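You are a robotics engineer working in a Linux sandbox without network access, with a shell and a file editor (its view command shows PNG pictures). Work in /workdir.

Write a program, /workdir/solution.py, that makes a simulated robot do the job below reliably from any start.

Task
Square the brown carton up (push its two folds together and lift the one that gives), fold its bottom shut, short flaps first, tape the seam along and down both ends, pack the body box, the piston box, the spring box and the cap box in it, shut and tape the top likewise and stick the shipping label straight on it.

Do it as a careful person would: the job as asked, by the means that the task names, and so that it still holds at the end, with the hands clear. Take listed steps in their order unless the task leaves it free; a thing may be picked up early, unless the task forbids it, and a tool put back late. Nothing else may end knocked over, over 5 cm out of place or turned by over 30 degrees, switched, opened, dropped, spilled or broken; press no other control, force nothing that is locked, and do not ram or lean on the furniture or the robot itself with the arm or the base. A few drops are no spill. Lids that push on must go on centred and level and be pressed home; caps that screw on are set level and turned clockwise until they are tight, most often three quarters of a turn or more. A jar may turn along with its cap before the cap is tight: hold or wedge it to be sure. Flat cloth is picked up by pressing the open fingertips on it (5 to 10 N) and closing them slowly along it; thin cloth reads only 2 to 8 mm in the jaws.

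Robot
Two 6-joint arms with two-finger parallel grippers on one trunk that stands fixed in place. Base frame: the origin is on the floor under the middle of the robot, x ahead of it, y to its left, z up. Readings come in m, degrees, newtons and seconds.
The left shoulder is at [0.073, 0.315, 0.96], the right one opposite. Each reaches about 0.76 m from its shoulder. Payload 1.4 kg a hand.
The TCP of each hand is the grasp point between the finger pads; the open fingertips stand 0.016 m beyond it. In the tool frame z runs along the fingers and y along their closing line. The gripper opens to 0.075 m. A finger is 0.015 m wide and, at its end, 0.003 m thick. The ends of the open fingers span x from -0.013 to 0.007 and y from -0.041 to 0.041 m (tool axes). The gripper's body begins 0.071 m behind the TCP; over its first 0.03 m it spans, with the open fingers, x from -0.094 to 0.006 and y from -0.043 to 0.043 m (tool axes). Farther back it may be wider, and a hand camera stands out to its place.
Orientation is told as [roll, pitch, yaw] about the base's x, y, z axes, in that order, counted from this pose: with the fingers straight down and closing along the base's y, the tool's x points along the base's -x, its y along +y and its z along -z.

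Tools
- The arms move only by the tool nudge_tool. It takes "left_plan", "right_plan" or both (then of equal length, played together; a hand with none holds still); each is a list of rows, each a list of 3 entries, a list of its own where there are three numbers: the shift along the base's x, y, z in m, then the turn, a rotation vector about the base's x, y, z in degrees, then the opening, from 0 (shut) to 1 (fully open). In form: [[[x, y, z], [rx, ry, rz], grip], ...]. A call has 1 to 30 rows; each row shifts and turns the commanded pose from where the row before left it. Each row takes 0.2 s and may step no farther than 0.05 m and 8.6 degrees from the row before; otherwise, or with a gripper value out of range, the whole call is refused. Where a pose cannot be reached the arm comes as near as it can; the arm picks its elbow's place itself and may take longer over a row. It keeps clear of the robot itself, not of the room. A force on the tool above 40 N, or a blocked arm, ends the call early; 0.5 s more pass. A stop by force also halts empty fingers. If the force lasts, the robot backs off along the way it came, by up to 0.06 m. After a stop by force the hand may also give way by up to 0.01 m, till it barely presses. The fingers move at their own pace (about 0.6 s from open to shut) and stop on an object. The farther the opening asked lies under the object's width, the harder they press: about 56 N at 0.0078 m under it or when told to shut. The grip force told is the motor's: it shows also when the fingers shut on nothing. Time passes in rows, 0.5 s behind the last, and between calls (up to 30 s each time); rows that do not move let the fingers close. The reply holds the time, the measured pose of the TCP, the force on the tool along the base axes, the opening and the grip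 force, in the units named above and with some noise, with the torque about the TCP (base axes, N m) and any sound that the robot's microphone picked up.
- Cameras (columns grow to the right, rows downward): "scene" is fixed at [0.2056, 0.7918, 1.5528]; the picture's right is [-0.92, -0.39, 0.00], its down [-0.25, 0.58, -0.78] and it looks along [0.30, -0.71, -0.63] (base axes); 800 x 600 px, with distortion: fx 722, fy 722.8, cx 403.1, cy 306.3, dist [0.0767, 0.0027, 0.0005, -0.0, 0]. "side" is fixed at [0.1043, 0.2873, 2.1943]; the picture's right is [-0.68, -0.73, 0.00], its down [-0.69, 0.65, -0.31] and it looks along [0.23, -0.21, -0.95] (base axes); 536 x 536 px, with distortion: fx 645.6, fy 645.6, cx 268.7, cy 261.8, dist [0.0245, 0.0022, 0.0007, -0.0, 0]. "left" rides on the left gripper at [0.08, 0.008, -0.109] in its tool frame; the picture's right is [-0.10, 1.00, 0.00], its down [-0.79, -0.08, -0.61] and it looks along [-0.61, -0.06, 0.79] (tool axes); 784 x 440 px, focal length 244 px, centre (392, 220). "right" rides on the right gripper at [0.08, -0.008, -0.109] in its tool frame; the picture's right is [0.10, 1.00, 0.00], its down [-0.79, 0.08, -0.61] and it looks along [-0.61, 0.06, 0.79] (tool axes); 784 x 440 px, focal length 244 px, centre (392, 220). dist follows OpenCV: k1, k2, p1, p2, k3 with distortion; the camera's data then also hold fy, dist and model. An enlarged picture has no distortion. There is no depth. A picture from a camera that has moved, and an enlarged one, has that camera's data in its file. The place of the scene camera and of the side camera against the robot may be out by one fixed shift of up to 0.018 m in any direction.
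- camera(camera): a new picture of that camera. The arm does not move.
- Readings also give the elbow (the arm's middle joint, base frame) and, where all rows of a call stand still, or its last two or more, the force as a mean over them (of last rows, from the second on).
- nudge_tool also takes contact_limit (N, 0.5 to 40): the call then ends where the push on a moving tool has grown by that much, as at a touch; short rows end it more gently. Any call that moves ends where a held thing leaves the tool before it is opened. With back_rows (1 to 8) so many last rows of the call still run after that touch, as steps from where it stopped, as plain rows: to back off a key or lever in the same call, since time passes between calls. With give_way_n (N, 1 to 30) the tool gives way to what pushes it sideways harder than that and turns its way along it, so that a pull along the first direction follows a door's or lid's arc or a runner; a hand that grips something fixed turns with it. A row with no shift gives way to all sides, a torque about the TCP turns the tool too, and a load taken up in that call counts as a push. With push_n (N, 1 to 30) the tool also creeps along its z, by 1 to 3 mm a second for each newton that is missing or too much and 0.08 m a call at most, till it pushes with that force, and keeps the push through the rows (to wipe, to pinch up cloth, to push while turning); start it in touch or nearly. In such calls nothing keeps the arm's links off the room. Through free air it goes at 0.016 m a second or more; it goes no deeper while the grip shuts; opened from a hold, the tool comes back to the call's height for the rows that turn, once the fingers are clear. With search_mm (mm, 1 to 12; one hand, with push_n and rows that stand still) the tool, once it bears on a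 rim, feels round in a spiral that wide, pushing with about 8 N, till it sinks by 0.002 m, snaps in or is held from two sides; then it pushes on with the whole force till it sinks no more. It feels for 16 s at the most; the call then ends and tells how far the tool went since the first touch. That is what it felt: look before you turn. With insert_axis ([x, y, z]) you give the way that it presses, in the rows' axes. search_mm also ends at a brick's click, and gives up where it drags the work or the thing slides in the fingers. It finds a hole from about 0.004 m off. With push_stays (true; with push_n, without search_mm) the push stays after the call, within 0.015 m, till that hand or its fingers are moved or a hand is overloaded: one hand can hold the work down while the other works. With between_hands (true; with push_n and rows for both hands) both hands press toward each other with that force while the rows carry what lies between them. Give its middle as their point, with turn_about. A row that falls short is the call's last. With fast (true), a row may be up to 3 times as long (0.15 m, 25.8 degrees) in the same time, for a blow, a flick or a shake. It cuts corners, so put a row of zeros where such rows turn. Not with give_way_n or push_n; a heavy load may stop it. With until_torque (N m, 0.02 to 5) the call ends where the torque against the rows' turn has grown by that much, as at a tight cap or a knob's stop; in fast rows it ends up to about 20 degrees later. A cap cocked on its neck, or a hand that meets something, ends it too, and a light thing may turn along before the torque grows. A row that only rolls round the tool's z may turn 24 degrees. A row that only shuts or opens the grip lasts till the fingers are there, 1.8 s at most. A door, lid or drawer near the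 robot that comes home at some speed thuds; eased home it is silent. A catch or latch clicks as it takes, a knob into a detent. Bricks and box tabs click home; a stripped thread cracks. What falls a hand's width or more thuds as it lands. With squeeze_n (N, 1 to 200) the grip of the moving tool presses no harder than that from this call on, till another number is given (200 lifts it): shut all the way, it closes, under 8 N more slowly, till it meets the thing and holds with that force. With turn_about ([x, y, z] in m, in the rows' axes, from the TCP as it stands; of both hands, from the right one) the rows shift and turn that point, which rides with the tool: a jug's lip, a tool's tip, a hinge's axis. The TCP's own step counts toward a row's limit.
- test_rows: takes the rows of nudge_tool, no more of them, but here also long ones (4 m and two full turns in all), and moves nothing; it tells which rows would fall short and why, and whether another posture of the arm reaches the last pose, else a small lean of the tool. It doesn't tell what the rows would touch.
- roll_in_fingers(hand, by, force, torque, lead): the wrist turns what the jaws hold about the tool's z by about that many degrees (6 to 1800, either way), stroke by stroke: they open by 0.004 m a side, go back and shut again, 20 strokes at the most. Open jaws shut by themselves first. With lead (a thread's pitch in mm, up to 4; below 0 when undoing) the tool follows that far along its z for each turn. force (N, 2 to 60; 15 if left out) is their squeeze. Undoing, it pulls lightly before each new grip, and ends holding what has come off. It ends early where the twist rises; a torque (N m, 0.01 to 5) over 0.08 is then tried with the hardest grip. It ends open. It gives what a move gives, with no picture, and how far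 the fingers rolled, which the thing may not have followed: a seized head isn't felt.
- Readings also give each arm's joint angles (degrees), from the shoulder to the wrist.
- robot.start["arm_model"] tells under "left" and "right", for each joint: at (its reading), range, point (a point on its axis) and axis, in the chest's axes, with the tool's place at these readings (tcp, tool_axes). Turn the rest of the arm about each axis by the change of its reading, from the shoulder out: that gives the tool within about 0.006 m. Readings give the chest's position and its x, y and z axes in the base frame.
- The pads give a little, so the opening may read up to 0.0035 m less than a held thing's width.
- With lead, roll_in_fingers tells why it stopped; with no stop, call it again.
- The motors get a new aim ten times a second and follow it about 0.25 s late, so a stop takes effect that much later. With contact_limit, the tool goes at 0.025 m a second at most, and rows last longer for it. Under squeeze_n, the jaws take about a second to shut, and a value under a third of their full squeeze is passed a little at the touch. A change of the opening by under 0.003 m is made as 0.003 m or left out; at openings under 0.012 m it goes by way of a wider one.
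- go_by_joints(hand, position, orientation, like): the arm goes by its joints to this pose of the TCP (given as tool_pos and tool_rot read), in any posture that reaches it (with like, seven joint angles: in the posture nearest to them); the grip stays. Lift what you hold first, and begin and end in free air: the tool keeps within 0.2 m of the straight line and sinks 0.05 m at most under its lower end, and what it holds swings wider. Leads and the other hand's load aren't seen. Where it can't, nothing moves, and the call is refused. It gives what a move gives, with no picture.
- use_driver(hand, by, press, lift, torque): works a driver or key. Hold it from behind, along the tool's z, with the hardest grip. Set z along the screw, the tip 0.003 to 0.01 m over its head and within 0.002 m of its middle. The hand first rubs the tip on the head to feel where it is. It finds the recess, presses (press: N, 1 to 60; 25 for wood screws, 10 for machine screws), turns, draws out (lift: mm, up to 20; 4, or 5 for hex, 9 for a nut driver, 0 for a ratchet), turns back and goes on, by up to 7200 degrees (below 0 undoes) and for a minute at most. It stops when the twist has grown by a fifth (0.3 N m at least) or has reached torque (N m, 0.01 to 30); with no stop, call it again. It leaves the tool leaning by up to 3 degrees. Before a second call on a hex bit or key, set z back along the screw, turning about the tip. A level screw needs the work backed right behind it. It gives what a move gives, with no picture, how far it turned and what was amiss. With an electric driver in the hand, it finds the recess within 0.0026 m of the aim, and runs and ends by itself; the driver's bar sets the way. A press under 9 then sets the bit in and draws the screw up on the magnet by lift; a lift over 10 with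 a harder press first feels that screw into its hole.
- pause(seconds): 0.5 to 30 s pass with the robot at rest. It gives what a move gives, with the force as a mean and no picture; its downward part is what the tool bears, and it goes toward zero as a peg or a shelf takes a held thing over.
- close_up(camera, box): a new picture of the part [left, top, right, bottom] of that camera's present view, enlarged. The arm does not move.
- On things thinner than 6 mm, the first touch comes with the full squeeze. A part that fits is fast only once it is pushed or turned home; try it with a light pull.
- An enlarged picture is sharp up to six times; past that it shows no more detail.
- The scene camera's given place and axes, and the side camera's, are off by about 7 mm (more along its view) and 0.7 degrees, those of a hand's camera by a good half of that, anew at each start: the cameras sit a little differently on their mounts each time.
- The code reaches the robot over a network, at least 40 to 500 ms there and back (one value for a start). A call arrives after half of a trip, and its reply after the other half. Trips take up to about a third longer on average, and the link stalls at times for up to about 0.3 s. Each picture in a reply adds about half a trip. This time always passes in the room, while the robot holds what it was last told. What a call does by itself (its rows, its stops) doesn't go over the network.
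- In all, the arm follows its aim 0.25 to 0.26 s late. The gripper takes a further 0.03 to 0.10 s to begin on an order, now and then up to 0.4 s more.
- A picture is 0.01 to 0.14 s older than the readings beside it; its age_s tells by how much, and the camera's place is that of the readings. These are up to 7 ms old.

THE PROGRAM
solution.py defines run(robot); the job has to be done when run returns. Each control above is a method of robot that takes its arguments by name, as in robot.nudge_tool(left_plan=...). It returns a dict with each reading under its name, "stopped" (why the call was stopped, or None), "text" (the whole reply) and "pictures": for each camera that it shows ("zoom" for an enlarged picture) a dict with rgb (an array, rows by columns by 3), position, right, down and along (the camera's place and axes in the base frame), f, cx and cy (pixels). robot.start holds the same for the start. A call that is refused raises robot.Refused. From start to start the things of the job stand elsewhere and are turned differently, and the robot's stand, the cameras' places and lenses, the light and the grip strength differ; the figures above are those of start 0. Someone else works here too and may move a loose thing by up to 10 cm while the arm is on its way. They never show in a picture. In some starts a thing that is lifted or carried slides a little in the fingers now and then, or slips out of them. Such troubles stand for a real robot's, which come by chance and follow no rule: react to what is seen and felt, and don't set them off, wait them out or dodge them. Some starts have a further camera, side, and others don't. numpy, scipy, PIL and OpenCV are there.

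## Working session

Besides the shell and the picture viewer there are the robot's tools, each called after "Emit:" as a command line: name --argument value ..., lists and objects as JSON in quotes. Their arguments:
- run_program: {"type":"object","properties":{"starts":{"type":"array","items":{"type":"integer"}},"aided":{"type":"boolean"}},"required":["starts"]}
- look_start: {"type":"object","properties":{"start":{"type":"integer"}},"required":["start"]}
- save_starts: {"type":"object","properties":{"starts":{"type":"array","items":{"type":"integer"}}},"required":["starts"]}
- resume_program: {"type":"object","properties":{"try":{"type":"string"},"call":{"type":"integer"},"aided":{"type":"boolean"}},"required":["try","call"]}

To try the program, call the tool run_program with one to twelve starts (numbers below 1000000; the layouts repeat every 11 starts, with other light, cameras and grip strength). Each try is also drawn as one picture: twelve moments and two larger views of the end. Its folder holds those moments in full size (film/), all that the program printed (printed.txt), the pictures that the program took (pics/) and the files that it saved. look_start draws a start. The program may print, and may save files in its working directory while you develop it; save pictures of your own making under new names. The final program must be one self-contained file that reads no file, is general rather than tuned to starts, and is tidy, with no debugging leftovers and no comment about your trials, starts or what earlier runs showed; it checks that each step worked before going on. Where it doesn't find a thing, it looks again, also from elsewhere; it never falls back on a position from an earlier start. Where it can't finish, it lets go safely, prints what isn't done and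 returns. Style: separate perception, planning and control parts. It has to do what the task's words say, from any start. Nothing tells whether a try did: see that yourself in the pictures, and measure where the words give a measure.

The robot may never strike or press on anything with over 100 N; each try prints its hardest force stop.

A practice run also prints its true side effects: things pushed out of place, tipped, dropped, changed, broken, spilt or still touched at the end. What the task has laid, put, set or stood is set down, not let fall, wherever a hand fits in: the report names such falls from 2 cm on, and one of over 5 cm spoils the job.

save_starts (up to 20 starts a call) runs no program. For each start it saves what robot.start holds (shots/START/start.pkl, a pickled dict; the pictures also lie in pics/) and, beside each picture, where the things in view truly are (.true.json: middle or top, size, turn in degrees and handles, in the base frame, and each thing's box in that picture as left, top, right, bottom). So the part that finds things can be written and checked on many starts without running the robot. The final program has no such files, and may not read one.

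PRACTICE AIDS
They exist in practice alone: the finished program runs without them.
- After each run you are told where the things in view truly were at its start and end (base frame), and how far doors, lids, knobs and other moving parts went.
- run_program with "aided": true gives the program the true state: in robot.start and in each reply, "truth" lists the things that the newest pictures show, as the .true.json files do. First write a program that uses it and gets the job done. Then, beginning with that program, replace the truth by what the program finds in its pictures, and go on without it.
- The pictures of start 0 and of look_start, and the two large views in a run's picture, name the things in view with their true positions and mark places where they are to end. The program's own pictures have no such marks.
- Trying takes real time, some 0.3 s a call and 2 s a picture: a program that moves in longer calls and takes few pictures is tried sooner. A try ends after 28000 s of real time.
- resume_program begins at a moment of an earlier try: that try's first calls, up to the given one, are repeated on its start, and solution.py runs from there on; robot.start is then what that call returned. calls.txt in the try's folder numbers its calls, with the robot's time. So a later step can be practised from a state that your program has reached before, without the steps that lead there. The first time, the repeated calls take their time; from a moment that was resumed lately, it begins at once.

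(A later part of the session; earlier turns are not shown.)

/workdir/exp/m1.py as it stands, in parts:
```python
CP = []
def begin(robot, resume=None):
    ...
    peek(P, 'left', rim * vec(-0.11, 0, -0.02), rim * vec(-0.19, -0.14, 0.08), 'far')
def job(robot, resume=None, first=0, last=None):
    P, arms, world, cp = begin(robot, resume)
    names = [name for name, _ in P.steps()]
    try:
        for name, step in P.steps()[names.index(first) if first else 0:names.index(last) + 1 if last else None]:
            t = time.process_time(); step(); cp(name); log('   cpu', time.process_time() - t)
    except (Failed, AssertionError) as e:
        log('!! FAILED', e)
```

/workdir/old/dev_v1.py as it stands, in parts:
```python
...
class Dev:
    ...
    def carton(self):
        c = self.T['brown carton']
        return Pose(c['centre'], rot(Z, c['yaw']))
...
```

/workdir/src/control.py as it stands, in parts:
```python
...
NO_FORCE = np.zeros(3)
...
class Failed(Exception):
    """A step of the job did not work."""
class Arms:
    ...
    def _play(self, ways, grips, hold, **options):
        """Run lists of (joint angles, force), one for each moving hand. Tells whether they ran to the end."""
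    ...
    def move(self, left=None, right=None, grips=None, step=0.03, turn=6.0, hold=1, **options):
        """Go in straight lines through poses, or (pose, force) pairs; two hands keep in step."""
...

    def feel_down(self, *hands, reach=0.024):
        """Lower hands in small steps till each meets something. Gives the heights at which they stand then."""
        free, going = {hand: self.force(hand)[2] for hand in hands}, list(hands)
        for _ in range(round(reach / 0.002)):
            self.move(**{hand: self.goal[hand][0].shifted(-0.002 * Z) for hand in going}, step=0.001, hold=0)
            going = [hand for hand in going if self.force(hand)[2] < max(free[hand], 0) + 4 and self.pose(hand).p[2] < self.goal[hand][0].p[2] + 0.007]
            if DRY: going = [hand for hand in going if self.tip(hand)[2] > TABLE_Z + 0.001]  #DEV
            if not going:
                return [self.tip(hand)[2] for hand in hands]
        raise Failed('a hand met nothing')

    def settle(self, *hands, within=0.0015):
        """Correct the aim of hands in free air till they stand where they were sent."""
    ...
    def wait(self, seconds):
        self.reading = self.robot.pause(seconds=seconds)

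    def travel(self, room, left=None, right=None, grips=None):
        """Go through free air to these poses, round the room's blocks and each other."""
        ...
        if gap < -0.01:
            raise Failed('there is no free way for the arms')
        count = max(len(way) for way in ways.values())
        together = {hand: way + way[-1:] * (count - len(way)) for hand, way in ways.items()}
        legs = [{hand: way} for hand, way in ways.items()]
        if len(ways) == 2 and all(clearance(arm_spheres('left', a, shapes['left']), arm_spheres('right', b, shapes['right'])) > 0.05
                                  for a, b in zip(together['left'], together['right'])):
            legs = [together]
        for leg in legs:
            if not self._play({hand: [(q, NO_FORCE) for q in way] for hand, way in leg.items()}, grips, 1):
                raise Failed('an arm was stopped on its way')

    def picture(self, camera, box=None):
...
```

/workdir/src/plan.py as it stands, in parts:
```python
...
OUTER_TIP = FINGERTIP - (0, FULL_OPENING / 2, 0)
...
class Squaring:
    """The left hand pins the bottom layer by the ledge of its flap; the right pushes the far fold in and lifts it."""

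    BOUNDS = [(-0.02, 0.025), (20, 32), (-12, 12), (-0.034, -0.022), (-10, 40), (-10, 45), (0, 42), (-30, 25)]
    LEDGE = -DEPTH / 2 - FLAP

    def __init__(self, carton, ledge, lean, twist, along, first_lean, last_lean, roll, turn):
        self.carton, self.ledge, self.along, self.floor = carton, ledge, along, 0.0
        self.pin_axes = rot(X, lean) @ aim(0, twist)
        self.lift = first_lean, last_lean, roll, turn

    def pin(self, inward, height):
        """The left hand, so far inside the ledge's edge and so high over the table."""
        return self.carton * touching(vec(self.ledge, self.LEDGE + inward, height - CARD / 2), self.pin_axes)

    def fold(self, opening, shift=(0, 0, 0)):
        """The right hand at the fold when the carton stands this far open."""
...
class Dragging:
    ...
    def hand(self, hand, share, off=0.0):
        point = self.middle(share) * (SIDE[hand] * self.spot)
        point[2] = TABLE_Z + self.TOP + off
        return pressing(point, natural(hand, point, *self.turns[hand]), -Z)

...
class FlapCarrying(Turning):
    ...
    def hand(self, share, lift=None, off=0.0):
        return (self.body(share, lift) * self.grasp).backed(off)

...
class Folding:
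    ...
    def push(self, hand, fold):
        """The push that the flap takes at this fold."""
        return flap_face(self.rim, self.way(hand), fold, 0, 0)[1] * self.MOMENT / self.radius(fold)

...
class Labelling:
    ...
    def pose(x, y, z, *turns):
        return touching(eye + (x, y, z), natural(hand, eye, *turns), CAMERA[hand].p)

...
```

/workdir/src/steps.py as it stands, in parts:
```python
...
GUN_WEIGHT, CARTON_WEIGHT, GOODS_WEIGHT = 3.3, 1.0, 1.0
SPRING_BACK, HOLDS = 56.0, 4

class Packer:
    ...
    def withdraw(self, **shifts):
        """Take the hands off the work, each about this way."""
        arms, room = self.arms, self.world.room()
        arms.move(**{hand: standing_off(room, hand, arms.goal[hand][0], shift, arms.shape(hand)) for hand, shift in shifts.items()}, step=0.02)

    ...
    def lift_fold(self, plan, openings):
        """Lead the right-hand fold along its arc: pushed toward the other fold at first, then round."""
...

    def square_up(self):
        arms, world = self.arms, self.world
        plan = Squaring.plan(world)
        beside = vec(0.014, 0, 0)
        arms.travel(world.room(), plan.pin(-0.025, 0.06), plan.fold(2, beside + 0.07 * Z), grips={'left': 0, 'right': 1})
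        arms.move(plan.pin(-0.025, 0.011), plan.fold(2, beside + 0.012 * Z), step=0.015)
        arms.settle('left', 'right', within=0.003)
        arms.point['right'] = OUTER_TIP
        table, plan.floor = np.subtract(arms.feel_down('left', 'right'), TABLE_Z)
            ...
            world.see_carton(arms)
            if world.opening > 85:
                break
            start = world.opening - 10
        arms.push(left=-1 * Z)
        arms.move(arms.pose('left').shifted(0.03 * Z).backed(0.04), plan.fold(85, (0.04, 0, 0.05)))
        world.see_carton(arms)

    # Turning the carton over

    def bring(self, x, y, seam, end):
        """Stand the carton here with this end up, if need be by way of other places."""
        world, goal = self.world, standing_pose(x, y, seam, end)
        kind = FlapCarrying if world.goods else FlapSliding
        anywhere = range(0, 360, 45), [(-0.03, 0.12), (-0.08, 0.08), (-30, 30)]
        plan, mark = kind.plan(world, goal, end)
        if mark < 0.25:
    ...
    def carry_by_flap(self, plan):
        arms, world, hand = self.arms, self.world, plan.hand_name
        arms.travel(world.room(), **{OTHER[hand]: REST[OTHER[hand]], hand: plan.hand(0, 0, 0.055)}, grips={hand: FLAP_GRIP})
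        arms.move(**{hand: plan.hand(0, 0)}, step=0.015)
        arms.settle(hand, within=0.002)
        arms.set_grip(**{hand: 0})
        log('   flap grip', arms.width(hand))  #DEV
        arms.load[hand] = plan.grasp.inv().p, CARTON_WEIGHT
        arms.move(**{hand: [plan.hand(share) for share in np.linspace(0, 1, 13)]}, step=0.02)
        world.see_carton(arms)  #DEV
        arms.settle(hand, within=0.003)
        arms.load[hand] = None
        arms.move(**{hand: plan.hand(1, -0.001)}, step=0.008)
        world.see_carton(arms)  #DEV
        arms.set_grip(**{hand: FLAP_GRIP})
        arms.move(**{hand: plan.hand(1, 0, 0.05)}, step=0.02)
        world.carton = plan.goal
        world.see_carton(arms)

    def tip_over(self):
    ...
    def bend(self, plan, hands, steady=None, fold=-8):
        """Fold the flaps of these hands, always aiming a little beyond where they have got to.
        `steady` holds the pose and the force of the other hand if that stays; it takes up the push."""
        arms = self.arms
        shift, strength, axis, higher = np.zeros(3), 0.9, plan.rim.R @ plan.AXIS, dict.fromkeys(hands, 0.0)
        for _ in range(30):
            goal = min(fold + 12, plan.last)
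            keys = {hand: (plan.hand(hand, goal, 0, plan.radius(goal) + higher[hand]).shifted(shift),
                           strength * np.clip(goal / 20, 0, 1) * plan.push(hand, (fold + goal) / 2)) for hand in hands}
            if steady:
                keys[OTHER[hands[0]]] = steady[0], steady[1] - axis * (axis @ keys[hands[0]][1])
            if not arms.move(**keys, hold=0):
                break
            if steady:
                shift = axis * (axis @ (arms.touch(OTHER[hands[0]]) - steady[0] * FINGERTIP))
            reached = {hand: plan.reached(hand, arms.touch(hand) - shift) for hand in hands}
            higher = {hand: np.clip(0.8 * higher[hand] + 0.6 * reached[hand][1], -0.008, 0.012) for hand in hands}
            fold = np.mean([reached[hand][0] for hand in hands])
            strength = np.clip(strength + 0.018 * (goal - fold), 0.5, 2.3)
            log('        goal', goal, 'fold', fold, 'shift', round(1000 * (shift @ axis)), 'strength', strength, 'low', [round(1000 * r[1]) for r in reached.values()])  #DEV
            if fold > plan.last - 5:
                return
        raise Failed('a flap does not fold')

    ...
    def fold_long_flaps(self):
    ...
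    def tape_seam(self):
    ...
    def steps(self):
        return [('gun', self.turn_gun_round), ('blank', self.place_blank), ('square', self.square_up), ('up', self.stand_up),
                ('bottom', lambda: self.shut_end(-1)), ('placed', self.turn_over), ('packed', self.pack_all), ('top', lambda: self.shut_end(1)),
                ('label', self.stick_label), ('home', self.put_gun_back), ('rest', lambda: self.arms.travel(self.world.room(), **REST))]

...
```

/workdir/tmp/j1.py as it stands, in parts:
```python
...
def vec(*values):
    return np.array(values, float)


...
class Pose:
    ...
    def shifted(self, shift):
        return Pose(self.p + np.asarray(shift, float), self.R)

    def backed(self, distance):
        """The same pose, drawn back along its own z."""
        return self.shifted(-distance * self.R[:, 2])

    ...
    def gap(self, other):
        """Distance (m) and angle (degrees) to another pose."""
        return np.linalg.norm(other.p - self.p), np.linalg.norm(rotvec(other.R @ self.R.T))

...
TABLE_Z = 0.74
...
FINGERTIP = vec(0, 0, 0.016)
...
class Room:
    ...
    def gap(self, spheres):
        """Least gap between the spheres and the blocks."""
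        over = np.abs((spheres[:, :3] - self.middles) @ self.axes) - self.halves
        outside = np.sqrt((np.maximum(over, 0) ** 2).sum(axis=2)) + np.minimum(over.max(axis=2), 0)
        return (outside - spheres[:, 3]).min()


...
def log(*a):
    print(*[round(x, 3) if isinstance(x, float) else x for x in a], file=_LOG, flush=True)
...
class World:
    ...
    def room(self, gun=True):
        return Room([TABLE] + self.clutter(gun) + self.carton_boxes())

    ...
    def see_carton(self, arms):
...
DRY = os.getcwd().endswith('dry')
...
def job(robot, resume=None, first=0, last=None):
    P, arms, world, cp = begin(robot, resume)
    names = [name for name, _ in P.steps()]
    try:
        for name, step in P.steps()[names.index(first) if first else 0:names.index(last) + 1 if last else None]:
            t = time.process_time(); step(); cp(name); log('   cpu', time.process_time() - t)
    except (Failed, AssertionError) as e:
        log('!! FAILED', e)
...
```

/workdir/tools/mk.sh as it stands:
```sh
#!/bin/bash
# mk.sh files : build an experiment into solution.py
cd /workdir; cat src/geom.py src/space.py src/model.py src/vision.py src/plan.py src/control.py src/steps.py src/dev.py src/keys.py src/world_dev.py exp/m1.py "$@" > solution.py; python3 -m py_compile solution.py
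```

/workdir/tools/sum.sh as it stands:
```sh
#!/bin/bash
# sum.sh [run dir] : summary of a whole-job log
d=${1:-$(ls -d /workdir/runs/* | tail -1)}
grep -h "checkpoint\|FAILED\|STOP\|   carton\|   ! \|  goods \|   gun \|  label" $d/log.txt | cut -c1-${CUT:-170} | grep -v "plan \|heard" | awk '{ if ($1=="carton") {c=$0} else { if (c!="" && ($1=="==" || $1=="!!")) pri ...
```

```bash
cd /workdir
python3 - <<'E'
c=open('src/control.py').read()
c=c.replace("def feel_down(self, *hands, reach=0.024):","def feel_down(self, *hands, reach=0.024, drift=NO_FORCE):").replace("self.goal[hand][0].shifted(-0.002 * Z) for hand in going}","self.goal[hand][0].shifted(0.002 * (drift - Z)) for hand in going}")
open('src/control.py','w').write(c)
s=open('src/steps.py').read()
a=s.index("    def square_up(self):"); b=s.index("    # Turning the carton over")
s=s[:a]+'''    def pin_blank(self, plan, table):
        """Slide the left fingertips over the lower flap's edge till they meet the upper flap, and press the lower one down."""
        arms, height = self.arms, 0.0068
        for _ in range(3):
            inward = plan.carton.R @ Y
            arms.move([arms.pose('left').shifted(0.016 * Z), plan.pin(-0.012, table + 0.02), plan.pin(-0.012, table + height)], step=0.006)
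            arms.settle('left')
            arms.move(plan.pin(0.007, table + height), step=0.004)
            ledge = arms.feel_down('left', drift=0.8 * inward)[0] - TABLE_Z - table
            log('   ledge', ledge)  #DEV
            if 0.0018 < ledge < 0.0062 or DRY:
                return arms.move(left=(arms.pose('left'), 2 * inward - 15 * Z))
            height += 0.0015 if ledge < 0.004 else -0.0015
            arms.move(left=arms.pose('left').shifted(0.004 * Z - 0.01 * inward))
            self.world.see_carton(arms)
            plan.carton = self.world.carton
        raise Failed('the finger does not find the lower flap')

    def open_blank(self):
        arms, world = self.arms, self.world
        plan, beside = Squaring.plan(world), vec(0.014, 0, 0)
        arms.travel(world.room(), plan.pin(-0.025, 0.06), plan.fold(2, beside + 0.07 * Z), grips={'left': 0, 'right': 1})
        arms.move(plan.pin(-0.025, 0.011), plan.fold(2, beside + 0.012 * Z), step=0.015)
        arms.settle('left', 'right', within=0.003)
        arms.point['right'] = OUTER_TIP
        table, plan.floor = np.subtract(arms.feel_down('left', 'right'), TABLE_Z)
        arms.point['right'] = FINGERTIP
        log('   table', table, plan.floor)  #DEV
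        arms.move(right=(plan.fold(2, beside), -Z))
        self.pin_blank(plan, table)
        world.see_carton(arms)
        plan.carton = world.carton
        arms.move(right=(plan.fold(2), plan.carton.R @ vec(-6, 0, -1.5)), step=0.005)
        if arms.pose('right').gap(plan.fold(2))[0] > 0.02 and not DRY:
            raise Failed('the blank slides away')
        self.lift_fold(plan, np.linspace(2, 30, 6)[1:])
        world.see_carton(arms)
        if world.opening < 8:
            raise Failed('the carton did not open')
        start, last = 30, 138
        for _ in range(3):
            self.lift_fold(plan, np.linspace(start, last, 10)[1:])
            arms.wait(12)
            world.see_carton(arms)  #DEV
            arms.move(right=[plan.fold(opening) for opening in np.linspace(last, 90, 5)[1:]] + [plan.fold(85, (0.025, 0, 0.01))], step=0.02)
            world.see_carton(arms)
            if world.opening > 85:
                break
            start = world.opening - 10
        arms.push(left=-1 * Z)
        arms.move(arms.pose('left').shifted(0.03 * Z).backed(0.04), plan.fold(85, (0.04, 0, 0.05)))
        world.see_carton(arms)

    def square_up(self):
        self.open_blank()

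'''+s[b:]
open('src/steps.py','w').write(s)
p=open('src/plan.py').read()
p=p.replace("BOUNDS = [(-0.02, 0.025), (20, 32), (-12, 12)","BOUNDS = [(-0.01, 0.025), (25, 29), (-6, 6)")
open('src/plan.py','w').write(p)
E
cat > exp/j4.py <<'E'
def run(robot):
    job(robot, ('062_start5', 'blank'), 'square')
E
tools/mk.sh exp/j4.py; cat tmp/dry_{0,1,2,3}.out | cut -c1-100
```

```text
   !! margin 188 right 1.6 [  9.  46.  54.  -1.  31. -20.]
   !! margin 517 right 1.6 [ 13.  56.  53. -11.  38. -16.]
   !! arms 531 -0.004
   !! arms 588 0.005
   !! arms 589 0.005
   !! arms 592 0.019
   !! margin 623 right 1.6 [ 36.  33.  89.  58.  95. -96.]
start 0 calls 646 t 962
   !! arms 528 0.015
   !! arms 585 -0.014
   !! arms 586 -0.012
   !! arms 589 0.003
   !! arms 590 0.007
start 1 calls 643 t 964
start 3 calls 114 t 169
```

Emit:
resume_program --try "062_start5" --call 37 --aided true

```text
start 5: the program ran to its end; ended at 287 s after 133 calls; force stops 0; side effects: carton front bottom is still touched; carton front top is still touched; picture: runs/063_start5/film.png
truly, at the start (base frame, m): brown carton middle [0.545, 0.173, 0.742], turned -88.0 degrees; body box middle [0.437, 0.437, 0.762], turned -88.0 degrees; brown carton inside top [0.503, 0.172, 0.818], turned -88.0 degrees; piston box middle [0.437, 0.349, 0.762], turned -93.0 degrees; spring box middle [0.559, 0.437, 0.762], turned -91.0 degrees; cap box middle [0.559, 0.349, 0.762], turned -87.0 degrees; shipping label middle [0.433, -0.351, 0.815], turned -106.0 degrees; brown carton back bottom flap middle [0.464, 0.021, 0.751], turned to 0.0 degrees (shut 90.0, open 0.0); brown carton right bottom flap middle [0.468, -0.009, 0.744], turned to -0.0 degrees (shut 90.0, open 0.0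); brown carton front bottom flap middle [0.459, 0.171, 0.742], turned to 0.0 degrees (shut 90.0, open 0.0); brown carton left bottom flap middle [0.462, 0.201, 0.748], turned to 0.0 degrees (shut 90.0, open 0.0); brown carton back wall middle [0.55, 0.023, 0.751], turned to 178.0 degrees (shut 90.0, open 0.0); brown carton left wall middle [0.544, 0.203, 0.748], turned to 2.0 degrees (shut 90.0, open 0.0); red tape gun middle [0.538, -0.175, 0.769], turned -2.0 degrees; grey goods tray middle [0.498, 0.393, 0.745], turned -90.0 degrees; brown carton back top flap middle [0.636, 0.026, 0.751], turned to 0.0 degrees (shut 90.0, open 0.0)
truly, at the end (base frame, m): brown carton middle [0.531, -0.04, 0.899], turned -17.0 degrees; body box middle [0.437, 0.437, 0.762], turned -88.0 degrees; brown carton inside top [0.545, 0.007, 0.827], turned -17.0 degrees; piston box middle [0.437, 0.349, 0.762], turned -93.0 degrees; spring box middle [0.559, 0.437, 0.762], turned -91.0 degrees; cap box middle [0.559, 0.349, 0.762], turned -87.0 degrees; shipping label middle [0.433, -0.351, 0.815], turned -106.0 degrees; brown carton front bottom flap middle [0.555, 0.04, 0.917], turned to -14.7 degrees (shut 90.0, open 0.0); brown carton front top flap middle [0.507, -0.121, 0.885], turned to 10.1 degrees (shut 90.0, open 0.0); brown carton left wall middle [0.431, -0.003, 0.823], turned to 90.0 degrees (shut 90.0, open 0.0); brown carton left bottom flap middle [0.48, 0.03, 0.827], turned to 87.4 degrees (shut 90.0, open 0.0); brown carton left top flap middle [0.407, -0.081, 0.815], turned to -0.1 degrees (shut 90.0, open 0.0); brown carton right bottom flap middle [0.613, -0.006, 0.827], turned to 83.3 degrees (shut 90.0, open 0.0); brown carton back wall middle [0.535, -0.026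, 0.746], turned to 90.1 degrees (shut 90.0, open 0.0); brown carton right top flap middle [0.612, -0.142, 0.815], turned to 0.1 degrees (shut 90.0, open 0.0); brown carton back top flap middle [0.511, -0.109, 0.742], turned to 5.4 degrees (shut 90.0, open 0.0)
truly, parts that move: brown carton back bottom flap turns from 90 (shut) to 0 (open) degrees: 0 at the start, -1.9 to 2.3 on the way, 1.2 at the end; brown carton right bottom flap turns from 90 (shut) to 0 (open) degrees: -0 at the start, -0 to 140.3 on the way, 83.3 at the end; brown carton front bottom flap turns from 90 (shut) to 0 (open) degrees: 0 at the start, -14.8 to 0.1 on the way, -14.7 at the end; brown carton left bottom flap turns from 90 (shut) to 0 (open) degrees: 0 at the start, 0 to 146.9 on the way, 87.4 at the end; brown carton back wall turns from 90 (shut) to 0 (open) degrees: 178 at the start, 45.4 to 178 on the way, 90.1 at the end; brown carton left wall turns from 90 (shut) to 0 (open) degrees: 2 at the start, 2 to 134.6 on the way, 90 at the end; brown carton back top flap turns from 90 (shut) to 0 (open) degrees: 0 at the start, 0 to 5.6 on the way, 5.4 at the end; brown carton front top flap turns from 90 (shut) to 0 (open) degrees: 0 at the start, 0 to 10.1 on the way, 10.1 at the end
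```

```bash
cd /workdir; tools/sum.sh; grep -h "ledge\|table" $(ls -d runs/* | tail -1)/log.txt
```

```text
   carton [0.589 0.123 0.742] x [-0.27 -0.96 -0.  ] y [ 0.96 -0.27 -0.  ] open 91  n 10 fit 0.0008
== checkpoint square call 72
   carton [0.364 0.024 0.864] x [-0.01 -1.   -0.  ] y [ 0.  0. -1.] open 90  n 10 fit 0.0006
== checkpoint up call 85
   carton [0.364 0.025 0.864] x [ 0. -1. -0.] y [-0.  0. -1.] open 90 lb=89 rb=84 n 10 fit 0.0016
== checkpoint short-1 call 123
   carton [ 0.473 -0.068  0.864] x [ 0.94 -0.35  0.  ] y [ 0.  0. -1.] open 89 lb=88 rb=84 n 10 fit 0.0017
== checkpoint turned-1 call 137
!! FAILED a flap does not fold
   table 0.002 -0.001
   ledge 0.003
```

```bash
cd /workdir && f=runs/063_start5/log.txt; sed -n '/checkpoint up/,/checkpoint short-1/p' $f | grep "carton" | cut -c60-150; sed -n '/checkpoint turned-1/,$p' $f | cut -c1-170 | awk '/goal/{printf "   %s\n",$0; next} /^[0-9]+ bend/{printf "%s",$0; next} {print}' | sed 's/  */ /g' | cut -c1-220 | head -40; echo; sed -n '1,/checkpoint long/p' runs/034_start5/log.txt | grep -v "carton\|plan" | cut -c1-150| head -14
```

```text
.] open 90 lb=80 rb=78 n 10 fit 0.0015
.] open 90 lb=86 rb=82 n 10 fit 0.0015
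.] open 90 lb=89 rb=84 n 10 fit 0.0016
.] open 90 lb=89 rb=84 n 10 fit 0.0016
.] open 90 lb=89 rb=84 n 10 fit 0.0016
== checkpoint turned-1 call 137
 plan fold [ 55.29 -33.28 -55.82 5.25 24. 9.3 -0. 0.08 38.37] 0.271
138 approach t261 L 540 121 953 e -1 1 3/-1 -0 0 F 0 0 0 w2 | R 445 -139 965 e -3 -1 -4/0 1 0 F -2 0 -0 w75
139 reach_fl t262 L 533 102 950 e -1 1 0/-1 0 0 F 2 2 1 w2 | R 454 -120 966 e -1 -0 -3/-0 1 -0 F -0 -1 -1 w75
140 settle t263 R 457 -120 971 e 1 -1 2/-0 -0 -0 F 2 1 -0 w75
141 bend t264 L 526 87 952 e -4 -3 1/-1 0 -1 F 3 -0 1 w2 | R 461 -105 972 e 0 3 3/0 -1 0 F -2 -1 -0 w75 goal 4 fold 10.0 shift 3 strength 0.792 low [-3]
142 bend t265 L 518 76 954 e -12 -13 3/-2 1 -2 F 3 -0 -0 w2 | R 472 -79 966 e 5 16 1/2 -1 1 F -1 -1 -2 w75 goal 22.0 fold 40.0 shift 14 strength 0.5 low [-11]
143 bend t266 L 520 79 953 e -10 -10 3/-2 1 -2 F 2 0 0 w2 | R 476 -80 938 e 0 6 -7/1 0 0 F -3 -1 -1 w75 goal 52.0 fold 58.0 shift 12 strength 0.5 low [9]
144 bend t267 L 522 82 951 e -8 -7 1/-1 1 -1 F 1 0 -1 w2 | R 480 -71 927 e -3 -1 -8/-1 1 -0 F -4 -2 -0 w75 goal 70.0 fold 76.0 shift 9 strength 0.5 low [9]
145 bend t267 L 526 87 948 e -4 -2 -3/0 0 -0 F 1 -0 -2 w2 | R 485 -65 924 e -3 -7 5/-1 0 -0 F -3 -2 6 w75 goal 88.0 fold 80.0 shift 3 strength 0.644 low [7]
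146 bend t268 L 528 90 946 e -2 0 -4/1 0 0 F -2 1 -2 w2 | R 487 -62 922 e -4 -12 5/-2 1 -1 F -4 -4 8 w75 goal 90 fold 80.0 shift 0 strength 0.824 low [7]
147 bend t269 L 529 89 945 e -1 -0 -5/1 -0 1 F 1 1 -3 w2 | R 488 -60 921 e -5 -15 4/-3 1 -1 F -4 -4 9 w75 goal 90 fold 80.0 shift 0 strength 1.004 low [5]
148 bend t270 L 529 89 945 e -1 0 -5/1 -0 1 F 0 2 -2 w2 | R 488 -59 920 e -5 -16 3/-3 1 -1 F -2 -2 10 w75 goal 90 fold 80.0 shift 0 strength 1.184 low [5]
149 bend t270 L 529 90 944 e -1 1 -6/2 -0 1 F 0 1 -3 w2 | R 489 -59 920 e -5 -16 3/-4 1 -1 F -2 -2 12 w75 goal 90 fold 80.0 shift -1 strength 1.364 low [5]
150 bend t271 L 529 90 944 e -1 1 -6/2 -0 1 F -0 2 -3 w2 | R 489 -59 919 e -5 -16 2/-4 1 -1 F -1 -2 13 w74 goal 90 fold 80.0 shift -1 strength 1.544 low [5]
151 bend t272 L 529 90 944 e -1 1 -6/2 -0 1 F 1 1 -2 w2 | R 489 -59 919 e -5 -16 1/-4 1 -1 F -1 -3 14 w74 goal 90 fold 80.0 shift -1 strength 1.724 low [6]
152 bend t273 L 529 90 944 e -1 1 -6/2 -0 1 F 1 1 -2 w2 | R 489 -58 918 e -5 -16 1/-4 1 -1 F -2 -3 15 w74 goal 90 fold 80.0 shift -2 strength 1.904 low [6]
153 bend t274 L 529 92 943 e -1 3 -8/2 -0 1 F -1 2 -4 w2 | R 489 -57 917 e -6 -15 -0/-4 1 -1 F -2 -3 16 w74 goal 90 fold 80.0 shift -3 strength 2.084 low [6]
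154 bend t274 L 529 92 943 e -1 3 -8/2 -0 1 F 0 2 -3 w2 | R 489 -56 917 e -6 -16 -1/-4 1 -1 F -0 -2 18 w74 goal 90 fold 80.0 shift -4 strength 2.264 low [6]
155 bend t275 L 529 92 943 e -1 3 -8/2 -0 1 F 0 3 -3 w2 | R 489 -56 916 e -6 -16 -1/-5 2 -1 F -2 -2 19 w74 goal 90 fold 80.0 shift -4 strength 2.3 low [6]
156 bend t276 L 529 92 942 e -1 3 -8/2 -0 1 F 0 2 -4 w2 | R 489 -56 916 e -6 -16 -1/-5 1 -1 F -0 -1 20 w74 goal 90 fold 80.0 shift -4 strength 2.3 low [6]
157 bend t277 L 529 92 942 e -1 3 -8/2 -0 1 F 0 2 -3 w2 | R 489 -56 916 e -6 -16 -1/-5 1 -1 F 1 -2 21 w74 goal 90 fold 80.0 shift -4 strength 2.3 low [6]
158 bend t278 L 529 93 942 e -1 3 -8/2 -0 1 F -1 3 -3 w2 | R 489 -56 916 e -6 -16 -1/-5 1 -1 F -0 -2 20 w74 goal 90 fold 80.0 shift -4 strength 2.3 low [6]
159 bend t278 L 529 93 942 e -1 3 -8/2 -0 1 F -1 1 -3 w2 | R 489 -56 916 e -6 -17 -1/-5 1 -1 F -0 -2 20 w74 goal 90 fold 80.0 shift -4 strength 2.3 low [6]
160 bend t279 L 529 93 942 e -1 4 -8/2 -0 1 F -1 1 -3 w2 | R 489 -56 916 e -6 -16 -1/-5 1 -1 F -0 -2 19 w74 goal 90 fold 80.0 shift -4 strength 2.3 low [6]
161 bend t280 L 529 93 942 e -1 4 -8/2 -0 1 F -1 2 -3 w2 | R 489 -56 916 e -6 -17 -1/-5 1 -1 F -0 -3 19 w74 goal 90 fold 80.0 shift -4 strength 2.3 low [6]
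162 bend t280 L 529 93 942 e -1 4 -8/2 -0 1 F -1 2 -3 w2 | R 489 -56 916 e -6 -17 -1/-5 1 -1 F 0 -2 20 w74 goal 90 fold 80.0 shift -4 strength 2.3 low [6]
163 bend t281 L 529 93 942 e -1 4 -8/2 -0 1 F -1 1 -3 w2 | R 489 -56 916 e -6 -17 -1/-5 1 -1 F 0 -2 19 w74 goal 90 fold 80.0 shift -4 strength 2.3 low [6]
164 bend t282 L 529 93 942 e -1 4 -8/2 -0 1 F -1 1 -4 w2 | R 489 -56 916 e -6 -16 -1/-5 1 -1 F 1 -4 20 w74 goal 90 fold 80.0 shift -4 strength 2.3 low [6]
165 bend t283 L 529 93 942 e -1 4 -8/2 -0 1 F -0 2 -2 w2 | R 489 -56 916 e -6 -16 -1/-5 1 -1 F 0 -2 19 w74 goal 90 fold 80.0 shift -5 strength 2.3 low [6]
166 bend t284 L 529 93 942 e -1 4 -8/2 -0 1 F -1 2 -2 w2 | R 489 -56 916 e -6 -17 -1/-5 1 -1 F -0 -4 20 w74 goal 90 fold 80.0 shift -5 strength 2.3 low [6]
167 bend t284 L 529 93 942 e -1 4 -8/2 -0 1 F 0 1 -2 w2 | R 489 -56 916 e -6 -17 -1/-5 1 -1 F 0 -3 20 w74 goal 90 fold 80.0 shift -4 strength 2.3 low [6]
168 bend t285 L 529 93 942 e -1 4 -8/2 -0 1 F 0 2 -1 w2 | R 489 -56 916 e -6 -17 -1/-5 1 -1 F 1 -3 20 w74 goal 90 fold 80.0 shift -4 strength 2.3 low [6]
169 bend t286 L 529 93 942 e -1 4 -8/2 -0 1 F 1 2 -3 w2 | R 489 -56 916 e -6 -17 -1/-5 1 -1 F -0 -3 20 w74 goal 90 fold 80.0 shift -4 strength 2.3 low [6]
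170 bend t287 L 529 93 942 e -1 4 -8/2 -0 1 F 1 2 -2 w2 | R 489 -56 916 e -6 -17 -1/-5 1 -1 F -0 -3 20 w74 goal 90 fold 80.0 shift -5 strength 2.3 low [6]
!! FAILED a flap does not fold

148 approach t279 L 520 118 948 e -0 1 -2/-0 0 0 F -0 -0 -0 w0 | R 420 -140 967 e -1 -1 -2/-0 0 -0 F -0 0 -0 w75
149 reach_fl t280 L 512 99 944 e -1 1 -5/-0 1 0 F 1 -0 0 w0 | R 428 -123 967 e -0 -2 -2/-0 0 -0 F 1 -1 -0 w75
150 settle t281 L 511 99 947 e -2 1 -2/0 0 -0 F -0 -0 -0 w0 | R 430 -121 969 e 1 -1 0/0 -0 0 F -1 -1 -1 w75
151 settle t282 L 515 98 955 e 2 -0 6/-0 -1 0 F 3 1 0 w0
152 settle t283 L 512 97 952 e -1 -1 3/-0 -0 -0 F -0 0 1 w0
153 bend t284 L 507 85 949 e -1 -2 -0/0 0 -0 F 1 2 -1 w0 | R 435 -108 971 e 2 1 1/0 -0 0 F -2 -2 -1 w75
        goal 4 fold 8.0 shift 2 strength 0.828
155 bend t285 L 507 83 952 e -2 -3 2/-0 -0 -0 F 1 4 -1 w0 | R 441 -97 969 e 1 -0 2/1 -0 -0 F -4 -5 1 w75
        goal 20.0 fold 22.0 shift 4 strength 0.792
157 bend t286 L 507 83 953 e -1 -3 3/-0 -0 -0 F 3 3 0 w0 | R 447 -87 966 e -1 -1 4/1 -0 0 F -3 -5 3 w75
        goal 34.0 fold 32.0 shift 3 strength 0.828
159 bend t287 L 508 83 952 e -1 -3 2/0 -0 -0 F 1 3 -0 w0 | R 452 -77 960 e -0 1 3/1 -0 0 F -4 -4 3 w75
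        goal 44.0 fold 42.0 shift 3 strength 0.864
161 bend t288 L 508 84 953 e -1 -3 3/0 -1 -0 F 2 2 -0 w0 | R 456 -69 951 e -0 3 2/1 -0 1 F -3 -3 4 w75
```

View /workdir/runs/063_start5/film.png

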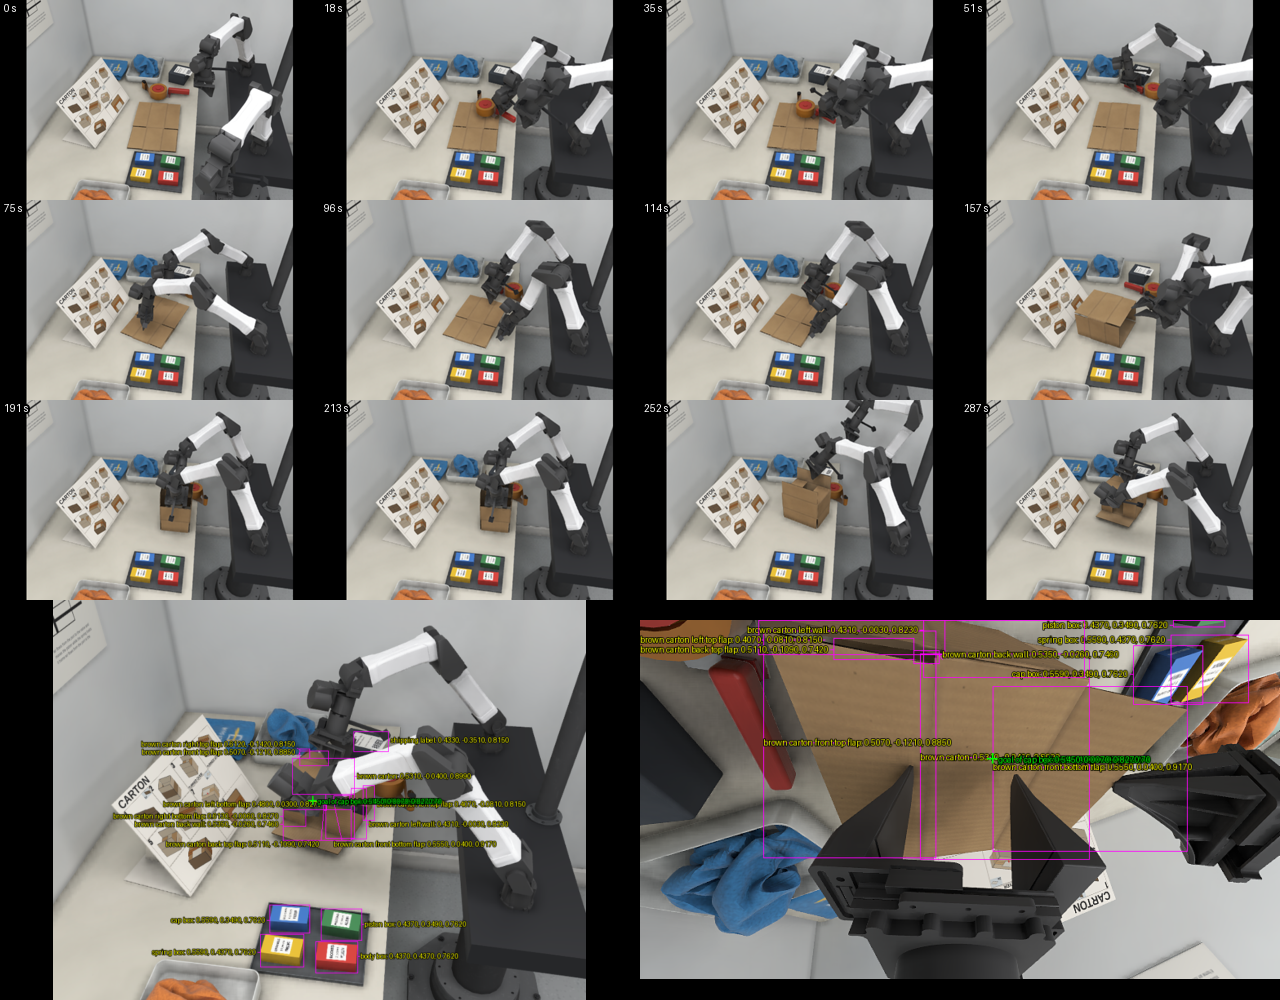

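```bash
cd /workdir
python3 - <<'E'
c=open('src/control.py').read()
c=c.replace('''        for leg in legs:
            if not self._play({hand: [(q, NO_FORCE) for q in way] for hand, way in leg.items()}, grips, 1):
                raise Failed('an arm was stopped on its way')
''','''        shutting = {hand: grip for hand, grip in grips.items() if grip < self.grip[hand]}
        opening = {hand: grip for hand, grip in grips.items() if hand not in shutting}
        for leg in legs:
            if not self._play({hand: [(q, NO_FORCE) for q in way] for hand, way in leg.items()}, opening, 1):
                raise Failed('an arm was stopped on its way')
        if shutting:
            self.move(grips=shutting, hold=2)
''')
open('src/control.py','w').write(c)
s=open('src/steps.py').read()
s=s.replace('''        arms.move(**{hand: plan.hand(1, 0, 0.05)}, step=0.02)
        world.carton = plan.goal
''','''        arms.move(**{hand: plan.hand(1, 0, 0.05)}, step=0.02)
        world.carton = plan.goal
        self.withdraw(**{hand: -0.025 * plan.hand(1, 0).R[:, 2]})
''')
s=s.replace("SPRING_BACK, HOLDS = 56.0, 4","SPRING_BACK, HOLDS = 56.0, 3")
s=s.replace('''            if fold > plan.last - 5:
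                return
''','''            if fold > goal + 15 and not DRY:
                raise Failed('the fingers miss the flap')
            if fold > plan.last - 5:
                return
''')
open('src/steps.py','w').write(s)
E
cat > exp/j4.py <<'E'
def run(robot):
    P, arms, world, cp = begin(robot, ('063_start5', 'turned-1'))
    P.withdraw(left=0.03 * Z); P.fold_long_flaps(); cp('long-1'); P.tape_seam(); cp('bottom')
    go(P, 'placed')
E
python3 - <<'E'
m=open('/workdir/exp/m1.py').read()
a=m.index("def job(")
m=m[:a]+'''def job(robot, resume=None, first=0, last=None):
    go(begin(robot, resume)[0], first, last)
def go(P, first=0, last=None):
    names = [name for name, _ in P.steps()]
    try:
        for name, step in P.steps()[names.index(first) if first else 0:names.index(last) + 1 if last else None]:
            t = time.process_time(); step(); CP[0](name); log('   cpu', time.process_time() - t)
    except (Failed, AssertionError) as e:
        log('!! FAILED', e)
'''
open('/workdir/exp/m1.py','w').write(m)
E
tools/mk.sh exp/j4.py; grep -c . runs/063_start5/calls.txt; sed -n 134,139p runs/063_start5/calls.txt | cut -c1-100
```

```text
170
134 250.7 s camera
135 252.3 s nudge_tool
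136 253.6 s nudge_tool
137 253.7 s camera
138 261.1 s nudge_tool
139 262.2 s nudge_tool
```

Emit:
resume_program --try "063_start5" --call 137 --aided true

```text
start 5: the program ran to its end; ended at 849 s after 342 calls; force stops 0; side effects: carton back top is still touched; carton front top is still touched; picture: runs/064_start5/film.png
truly, at the start (base frame, m): brown carton middle [0.545, 0.173, 0.742], turned -88.0 degrees; body box middle [0.437, 0.437, 0.762], turned -88.0 degrees; brown carton inside top [0.503, 0.172, 0.818], turned -88.0 degrees; piston box middle [0.437, 0.349, 0.762], turned -93.0 degrees; spring box middle [0.559, 0.437, 0.762], turned -91.0 degrees; cap box middle [0.559, 0.349, 0.762], turned -87.0 degrees; shipping label middle [0.433, -0.351, 0.815], turned -106.0 degrees; brown carton back bottom flap middle [0.464, 0.021, 0.751], turned to 0.0 degrees (shut 90.0, open 0.0); brown carton right bottom flap middle [0.468, -0.009, 0.744], turned to -0.0 degrees (shut 90.0, open 0.0); brown carton front bottom flap middle [0.459, 0.171, 0.742], turned to 0.0 degrees (shut 90.0, open 0.0); brown carton left bottom flap middle [0.462, 0.201, 0.748], turned to 0.0 degrees (shut 90.0, open 0.0); brown carton back wall middle [0.55, 0.023, 0.751], turned to 178.0 degrees (shut 90.0, open 0.0); brown carton left wall middle [0.544, 0.203, 0.748], turned to 2.0 degrees (shut 90.0, open 0.0); red tape gun middle [0.538, -0.175, 0.769], turned -2.0 degrees; grey goods tray middle [0.498, 0.393, 0.745], turned -90.0 degrees; brown carton back top flap middle [0.636, 0.026, 0.751], turned to 0.0 degrees (shut 90.0, open 0.0)
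truly, at the end (base frame, m): brown carton middle [0.522, -0.062, 0.79], turned 162.0 degrees; body box middle [0.583, -0.03, 0.764], turned -116.0 degrees; piston box middle [0.604, 0.031, 0.764], turned -101.0 degrees; spring box middle [0.496, 0.003, 0.764], turned 76.0 degrees; cap box middle [0.51, 0.065, 0.764], turned -109.0 degrees; shipping label middle [0.433, -0.351, 0.815], turned -106.0 degrees; brown carton back top flap middle [0.564, 0.07, 0.873], turned to 23.8 degrees (shut 90.0, open 0.0); brown carton front top flap middle [0.527, -0.046, 0.872], turned to 26.5 degrees (shut 90.0, open 0.0); brown carton back wall middle [0.569, 0.085, 0.79], turned to 90.1 degrees (shut 90.0, open 0.0); brown carton right top flap middle [0.48, 0.032, 0.838], turned to 83.5 degrees (shut 90.0, open 0.0); brown carton left top flap middle [0.611, -0.009, 0.838], turned to 83.4 degrees (shut 90.0, open 0.0); brown carton front bottom flap middle [0.534, -0.025, 0.742], turned to 90.0 degrees (shut 90.0, open 0.0); brown carton back bottom flap middle [0.557, 0.048, 0.742], turned to 90.0 degrees (shut 90.0, open 0.0); brown carton right wall middle [0.444, 0.044, 0.79], turned to 89.9 degrees (shut 90.0, open 0.0); brown carton left wall middle [0.647, -0.021, 0.79], turned to 89.9 degrees (shut 90.0, open 0.0); brown carton right bottom flap middle [0.48, 0.032, 0.745], turned to 89.7 degrees (shut 90.0, open 0.0)
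truly, parts that move: brown carton back bottom flap turns from 90 (shut) to 0 (open) degrees: 0 at the start, -1.9 to 90.3 on the way, 90 at the end; brown carton right bottom flap turns from 90 (shut) to 0 (open) degrees: -0 at the start, -0 to 140.3 on the way, 89.7 at the end; brown carton front bottom flap turns from 90 (shut) to 0 (open) degrees: 0 at the start, -2.3 to 90.4 on the way, 90 at the end; brown carton left bottom flap turns from 90 (shut) to 0 (open) degrees: 0 at the start, 0 to 146.9 on the way, 89.7 at the end; brown carton back wall turns from 90 (shut) to 0 (open) degrees: 178 at the start, 45.4 to 178 on the way, 90.1 at the end; brown carton left wall turns from 90 (shut) to 0 (open) degrees: 2 at the start, 2 to 91.3 on the way, 89.9 at the end; brown carton back top flap turns from 90 (shut) to 0 (open) degrees: 0 at the start, -2 to 23.8 on the way, 23.8 at the end; brown carton right wall turns from 90 (shut) to 0 (open) degrees: 2 at the start, 2 to 134.6 on the way, 89.9 at the end
```

```bash
cd /workdir; tools/sum.sh; tail -3 $(ls -d runs/* | tail -1)/printed.txt
```

```text
   carton [ 0.478 -0.066  0.863] x [ 0.95 -0.31  0.  ] y [ 0.  0. -1.] open 89 kb=90 fb=90 lb=90 rb=90 kt=2 n 10 fit 0.0020
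== checkpoint long-1 call 186
      gun true-FK [-0.006  0.003  0.004] roller in rim [ 0.114  0.001 -0.052] ['red tape gun']
      gun true-FK [ 0.005 -0.002 -0.076] roller in rim [ 0.177  0.184 -0.067] ['red tape gun']
== checkpoint bottom call 233
   carton [ 0.523 -0.07   0.848] x [ 0.01  0.02 -1.  ] y [-0.92  0.39  0.  ] open 89 kb=90 fb=90 lb=90 rb=90 n 10 fit 0.0021
== checkpoint over call 253
   carton [0.362 0.075 0.79 ] x [ 0.25  0.97 -0.  ] y [-0.  0.  1.] open 89 kb=90 fb=90 lb=90 rb=90 n 10 fit 0.0016
== checkpoint placed call 268
   goods piston box [0.462, 0.352, 0.762] 2.0 0
   goods piston box [0.456, 0.004, 0.764] 175.0 0
   goods body box [0.431, 0.397, 0.762] 7.0 0
   goods body box [0.397, 0.016, 0.764] 159.0 0
   goods piston box [0.459, 0.0, 0.764] 173.0 0
   goods cap box [0.416, 0.381, 0.762] 1.0 0
   goods cap box [0.48, 0.096, 0.764] 156.0 0
   goods spring box [0.468, 0.391, 0.762] -1.0 0
   ! 392  ['the left forearm leant on something, up to 6 N']
   ! 393  ['the left forearm leant on something, up to 8 N']
   ! 394  ['the left forearm leant on something, up to 8 N']
   ! 395  ['the left forearm leant on something, up to 9 N']
   ! 396  ['the left forearm leant on something, up to 9 N']
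   ! 397  ['the left forearm leant on something, up to 9 N']
   goods body box [0.395, 0.016, 0.764] 160.0 0
   goods piston box [0.458, 0.002, 0.764] 174.0 0
   goods spring box [0.423, 0.105, 0.764] -9.0 0
   goods cap box [0.486, 0.097, 0.764] 166.0 0
   carton [0.359 0.074 0.791] x [0.23 0.97 0.  ] y [ 0. -0.  1.] open 89 kb=90 fb=90 lb=90 rb=90 n 10 fit 0.0016
== checkpoint packed call 399
   carton [0.359 0.074 0.79 ] x [ 0.24  0.97 -0.  ] y [0. 0. 1.] open 89 kb=90 fb=90 lb=90 rb=90 lt=77 rt=80 n 10 fit 0.0018
== checkpoint short1 call 430
   carton [ 0.514 -0.066  0.79 ] x [-0.94  0.35  0.  ] y [0.01 0.   1.  ] open 89 kb=90 fb=90 lb=90 rb=90 lt=77 rt=80 n 10 fit 0.0021
== checkpoint turned1 call 445
!! FAILED a flap does not fold
```

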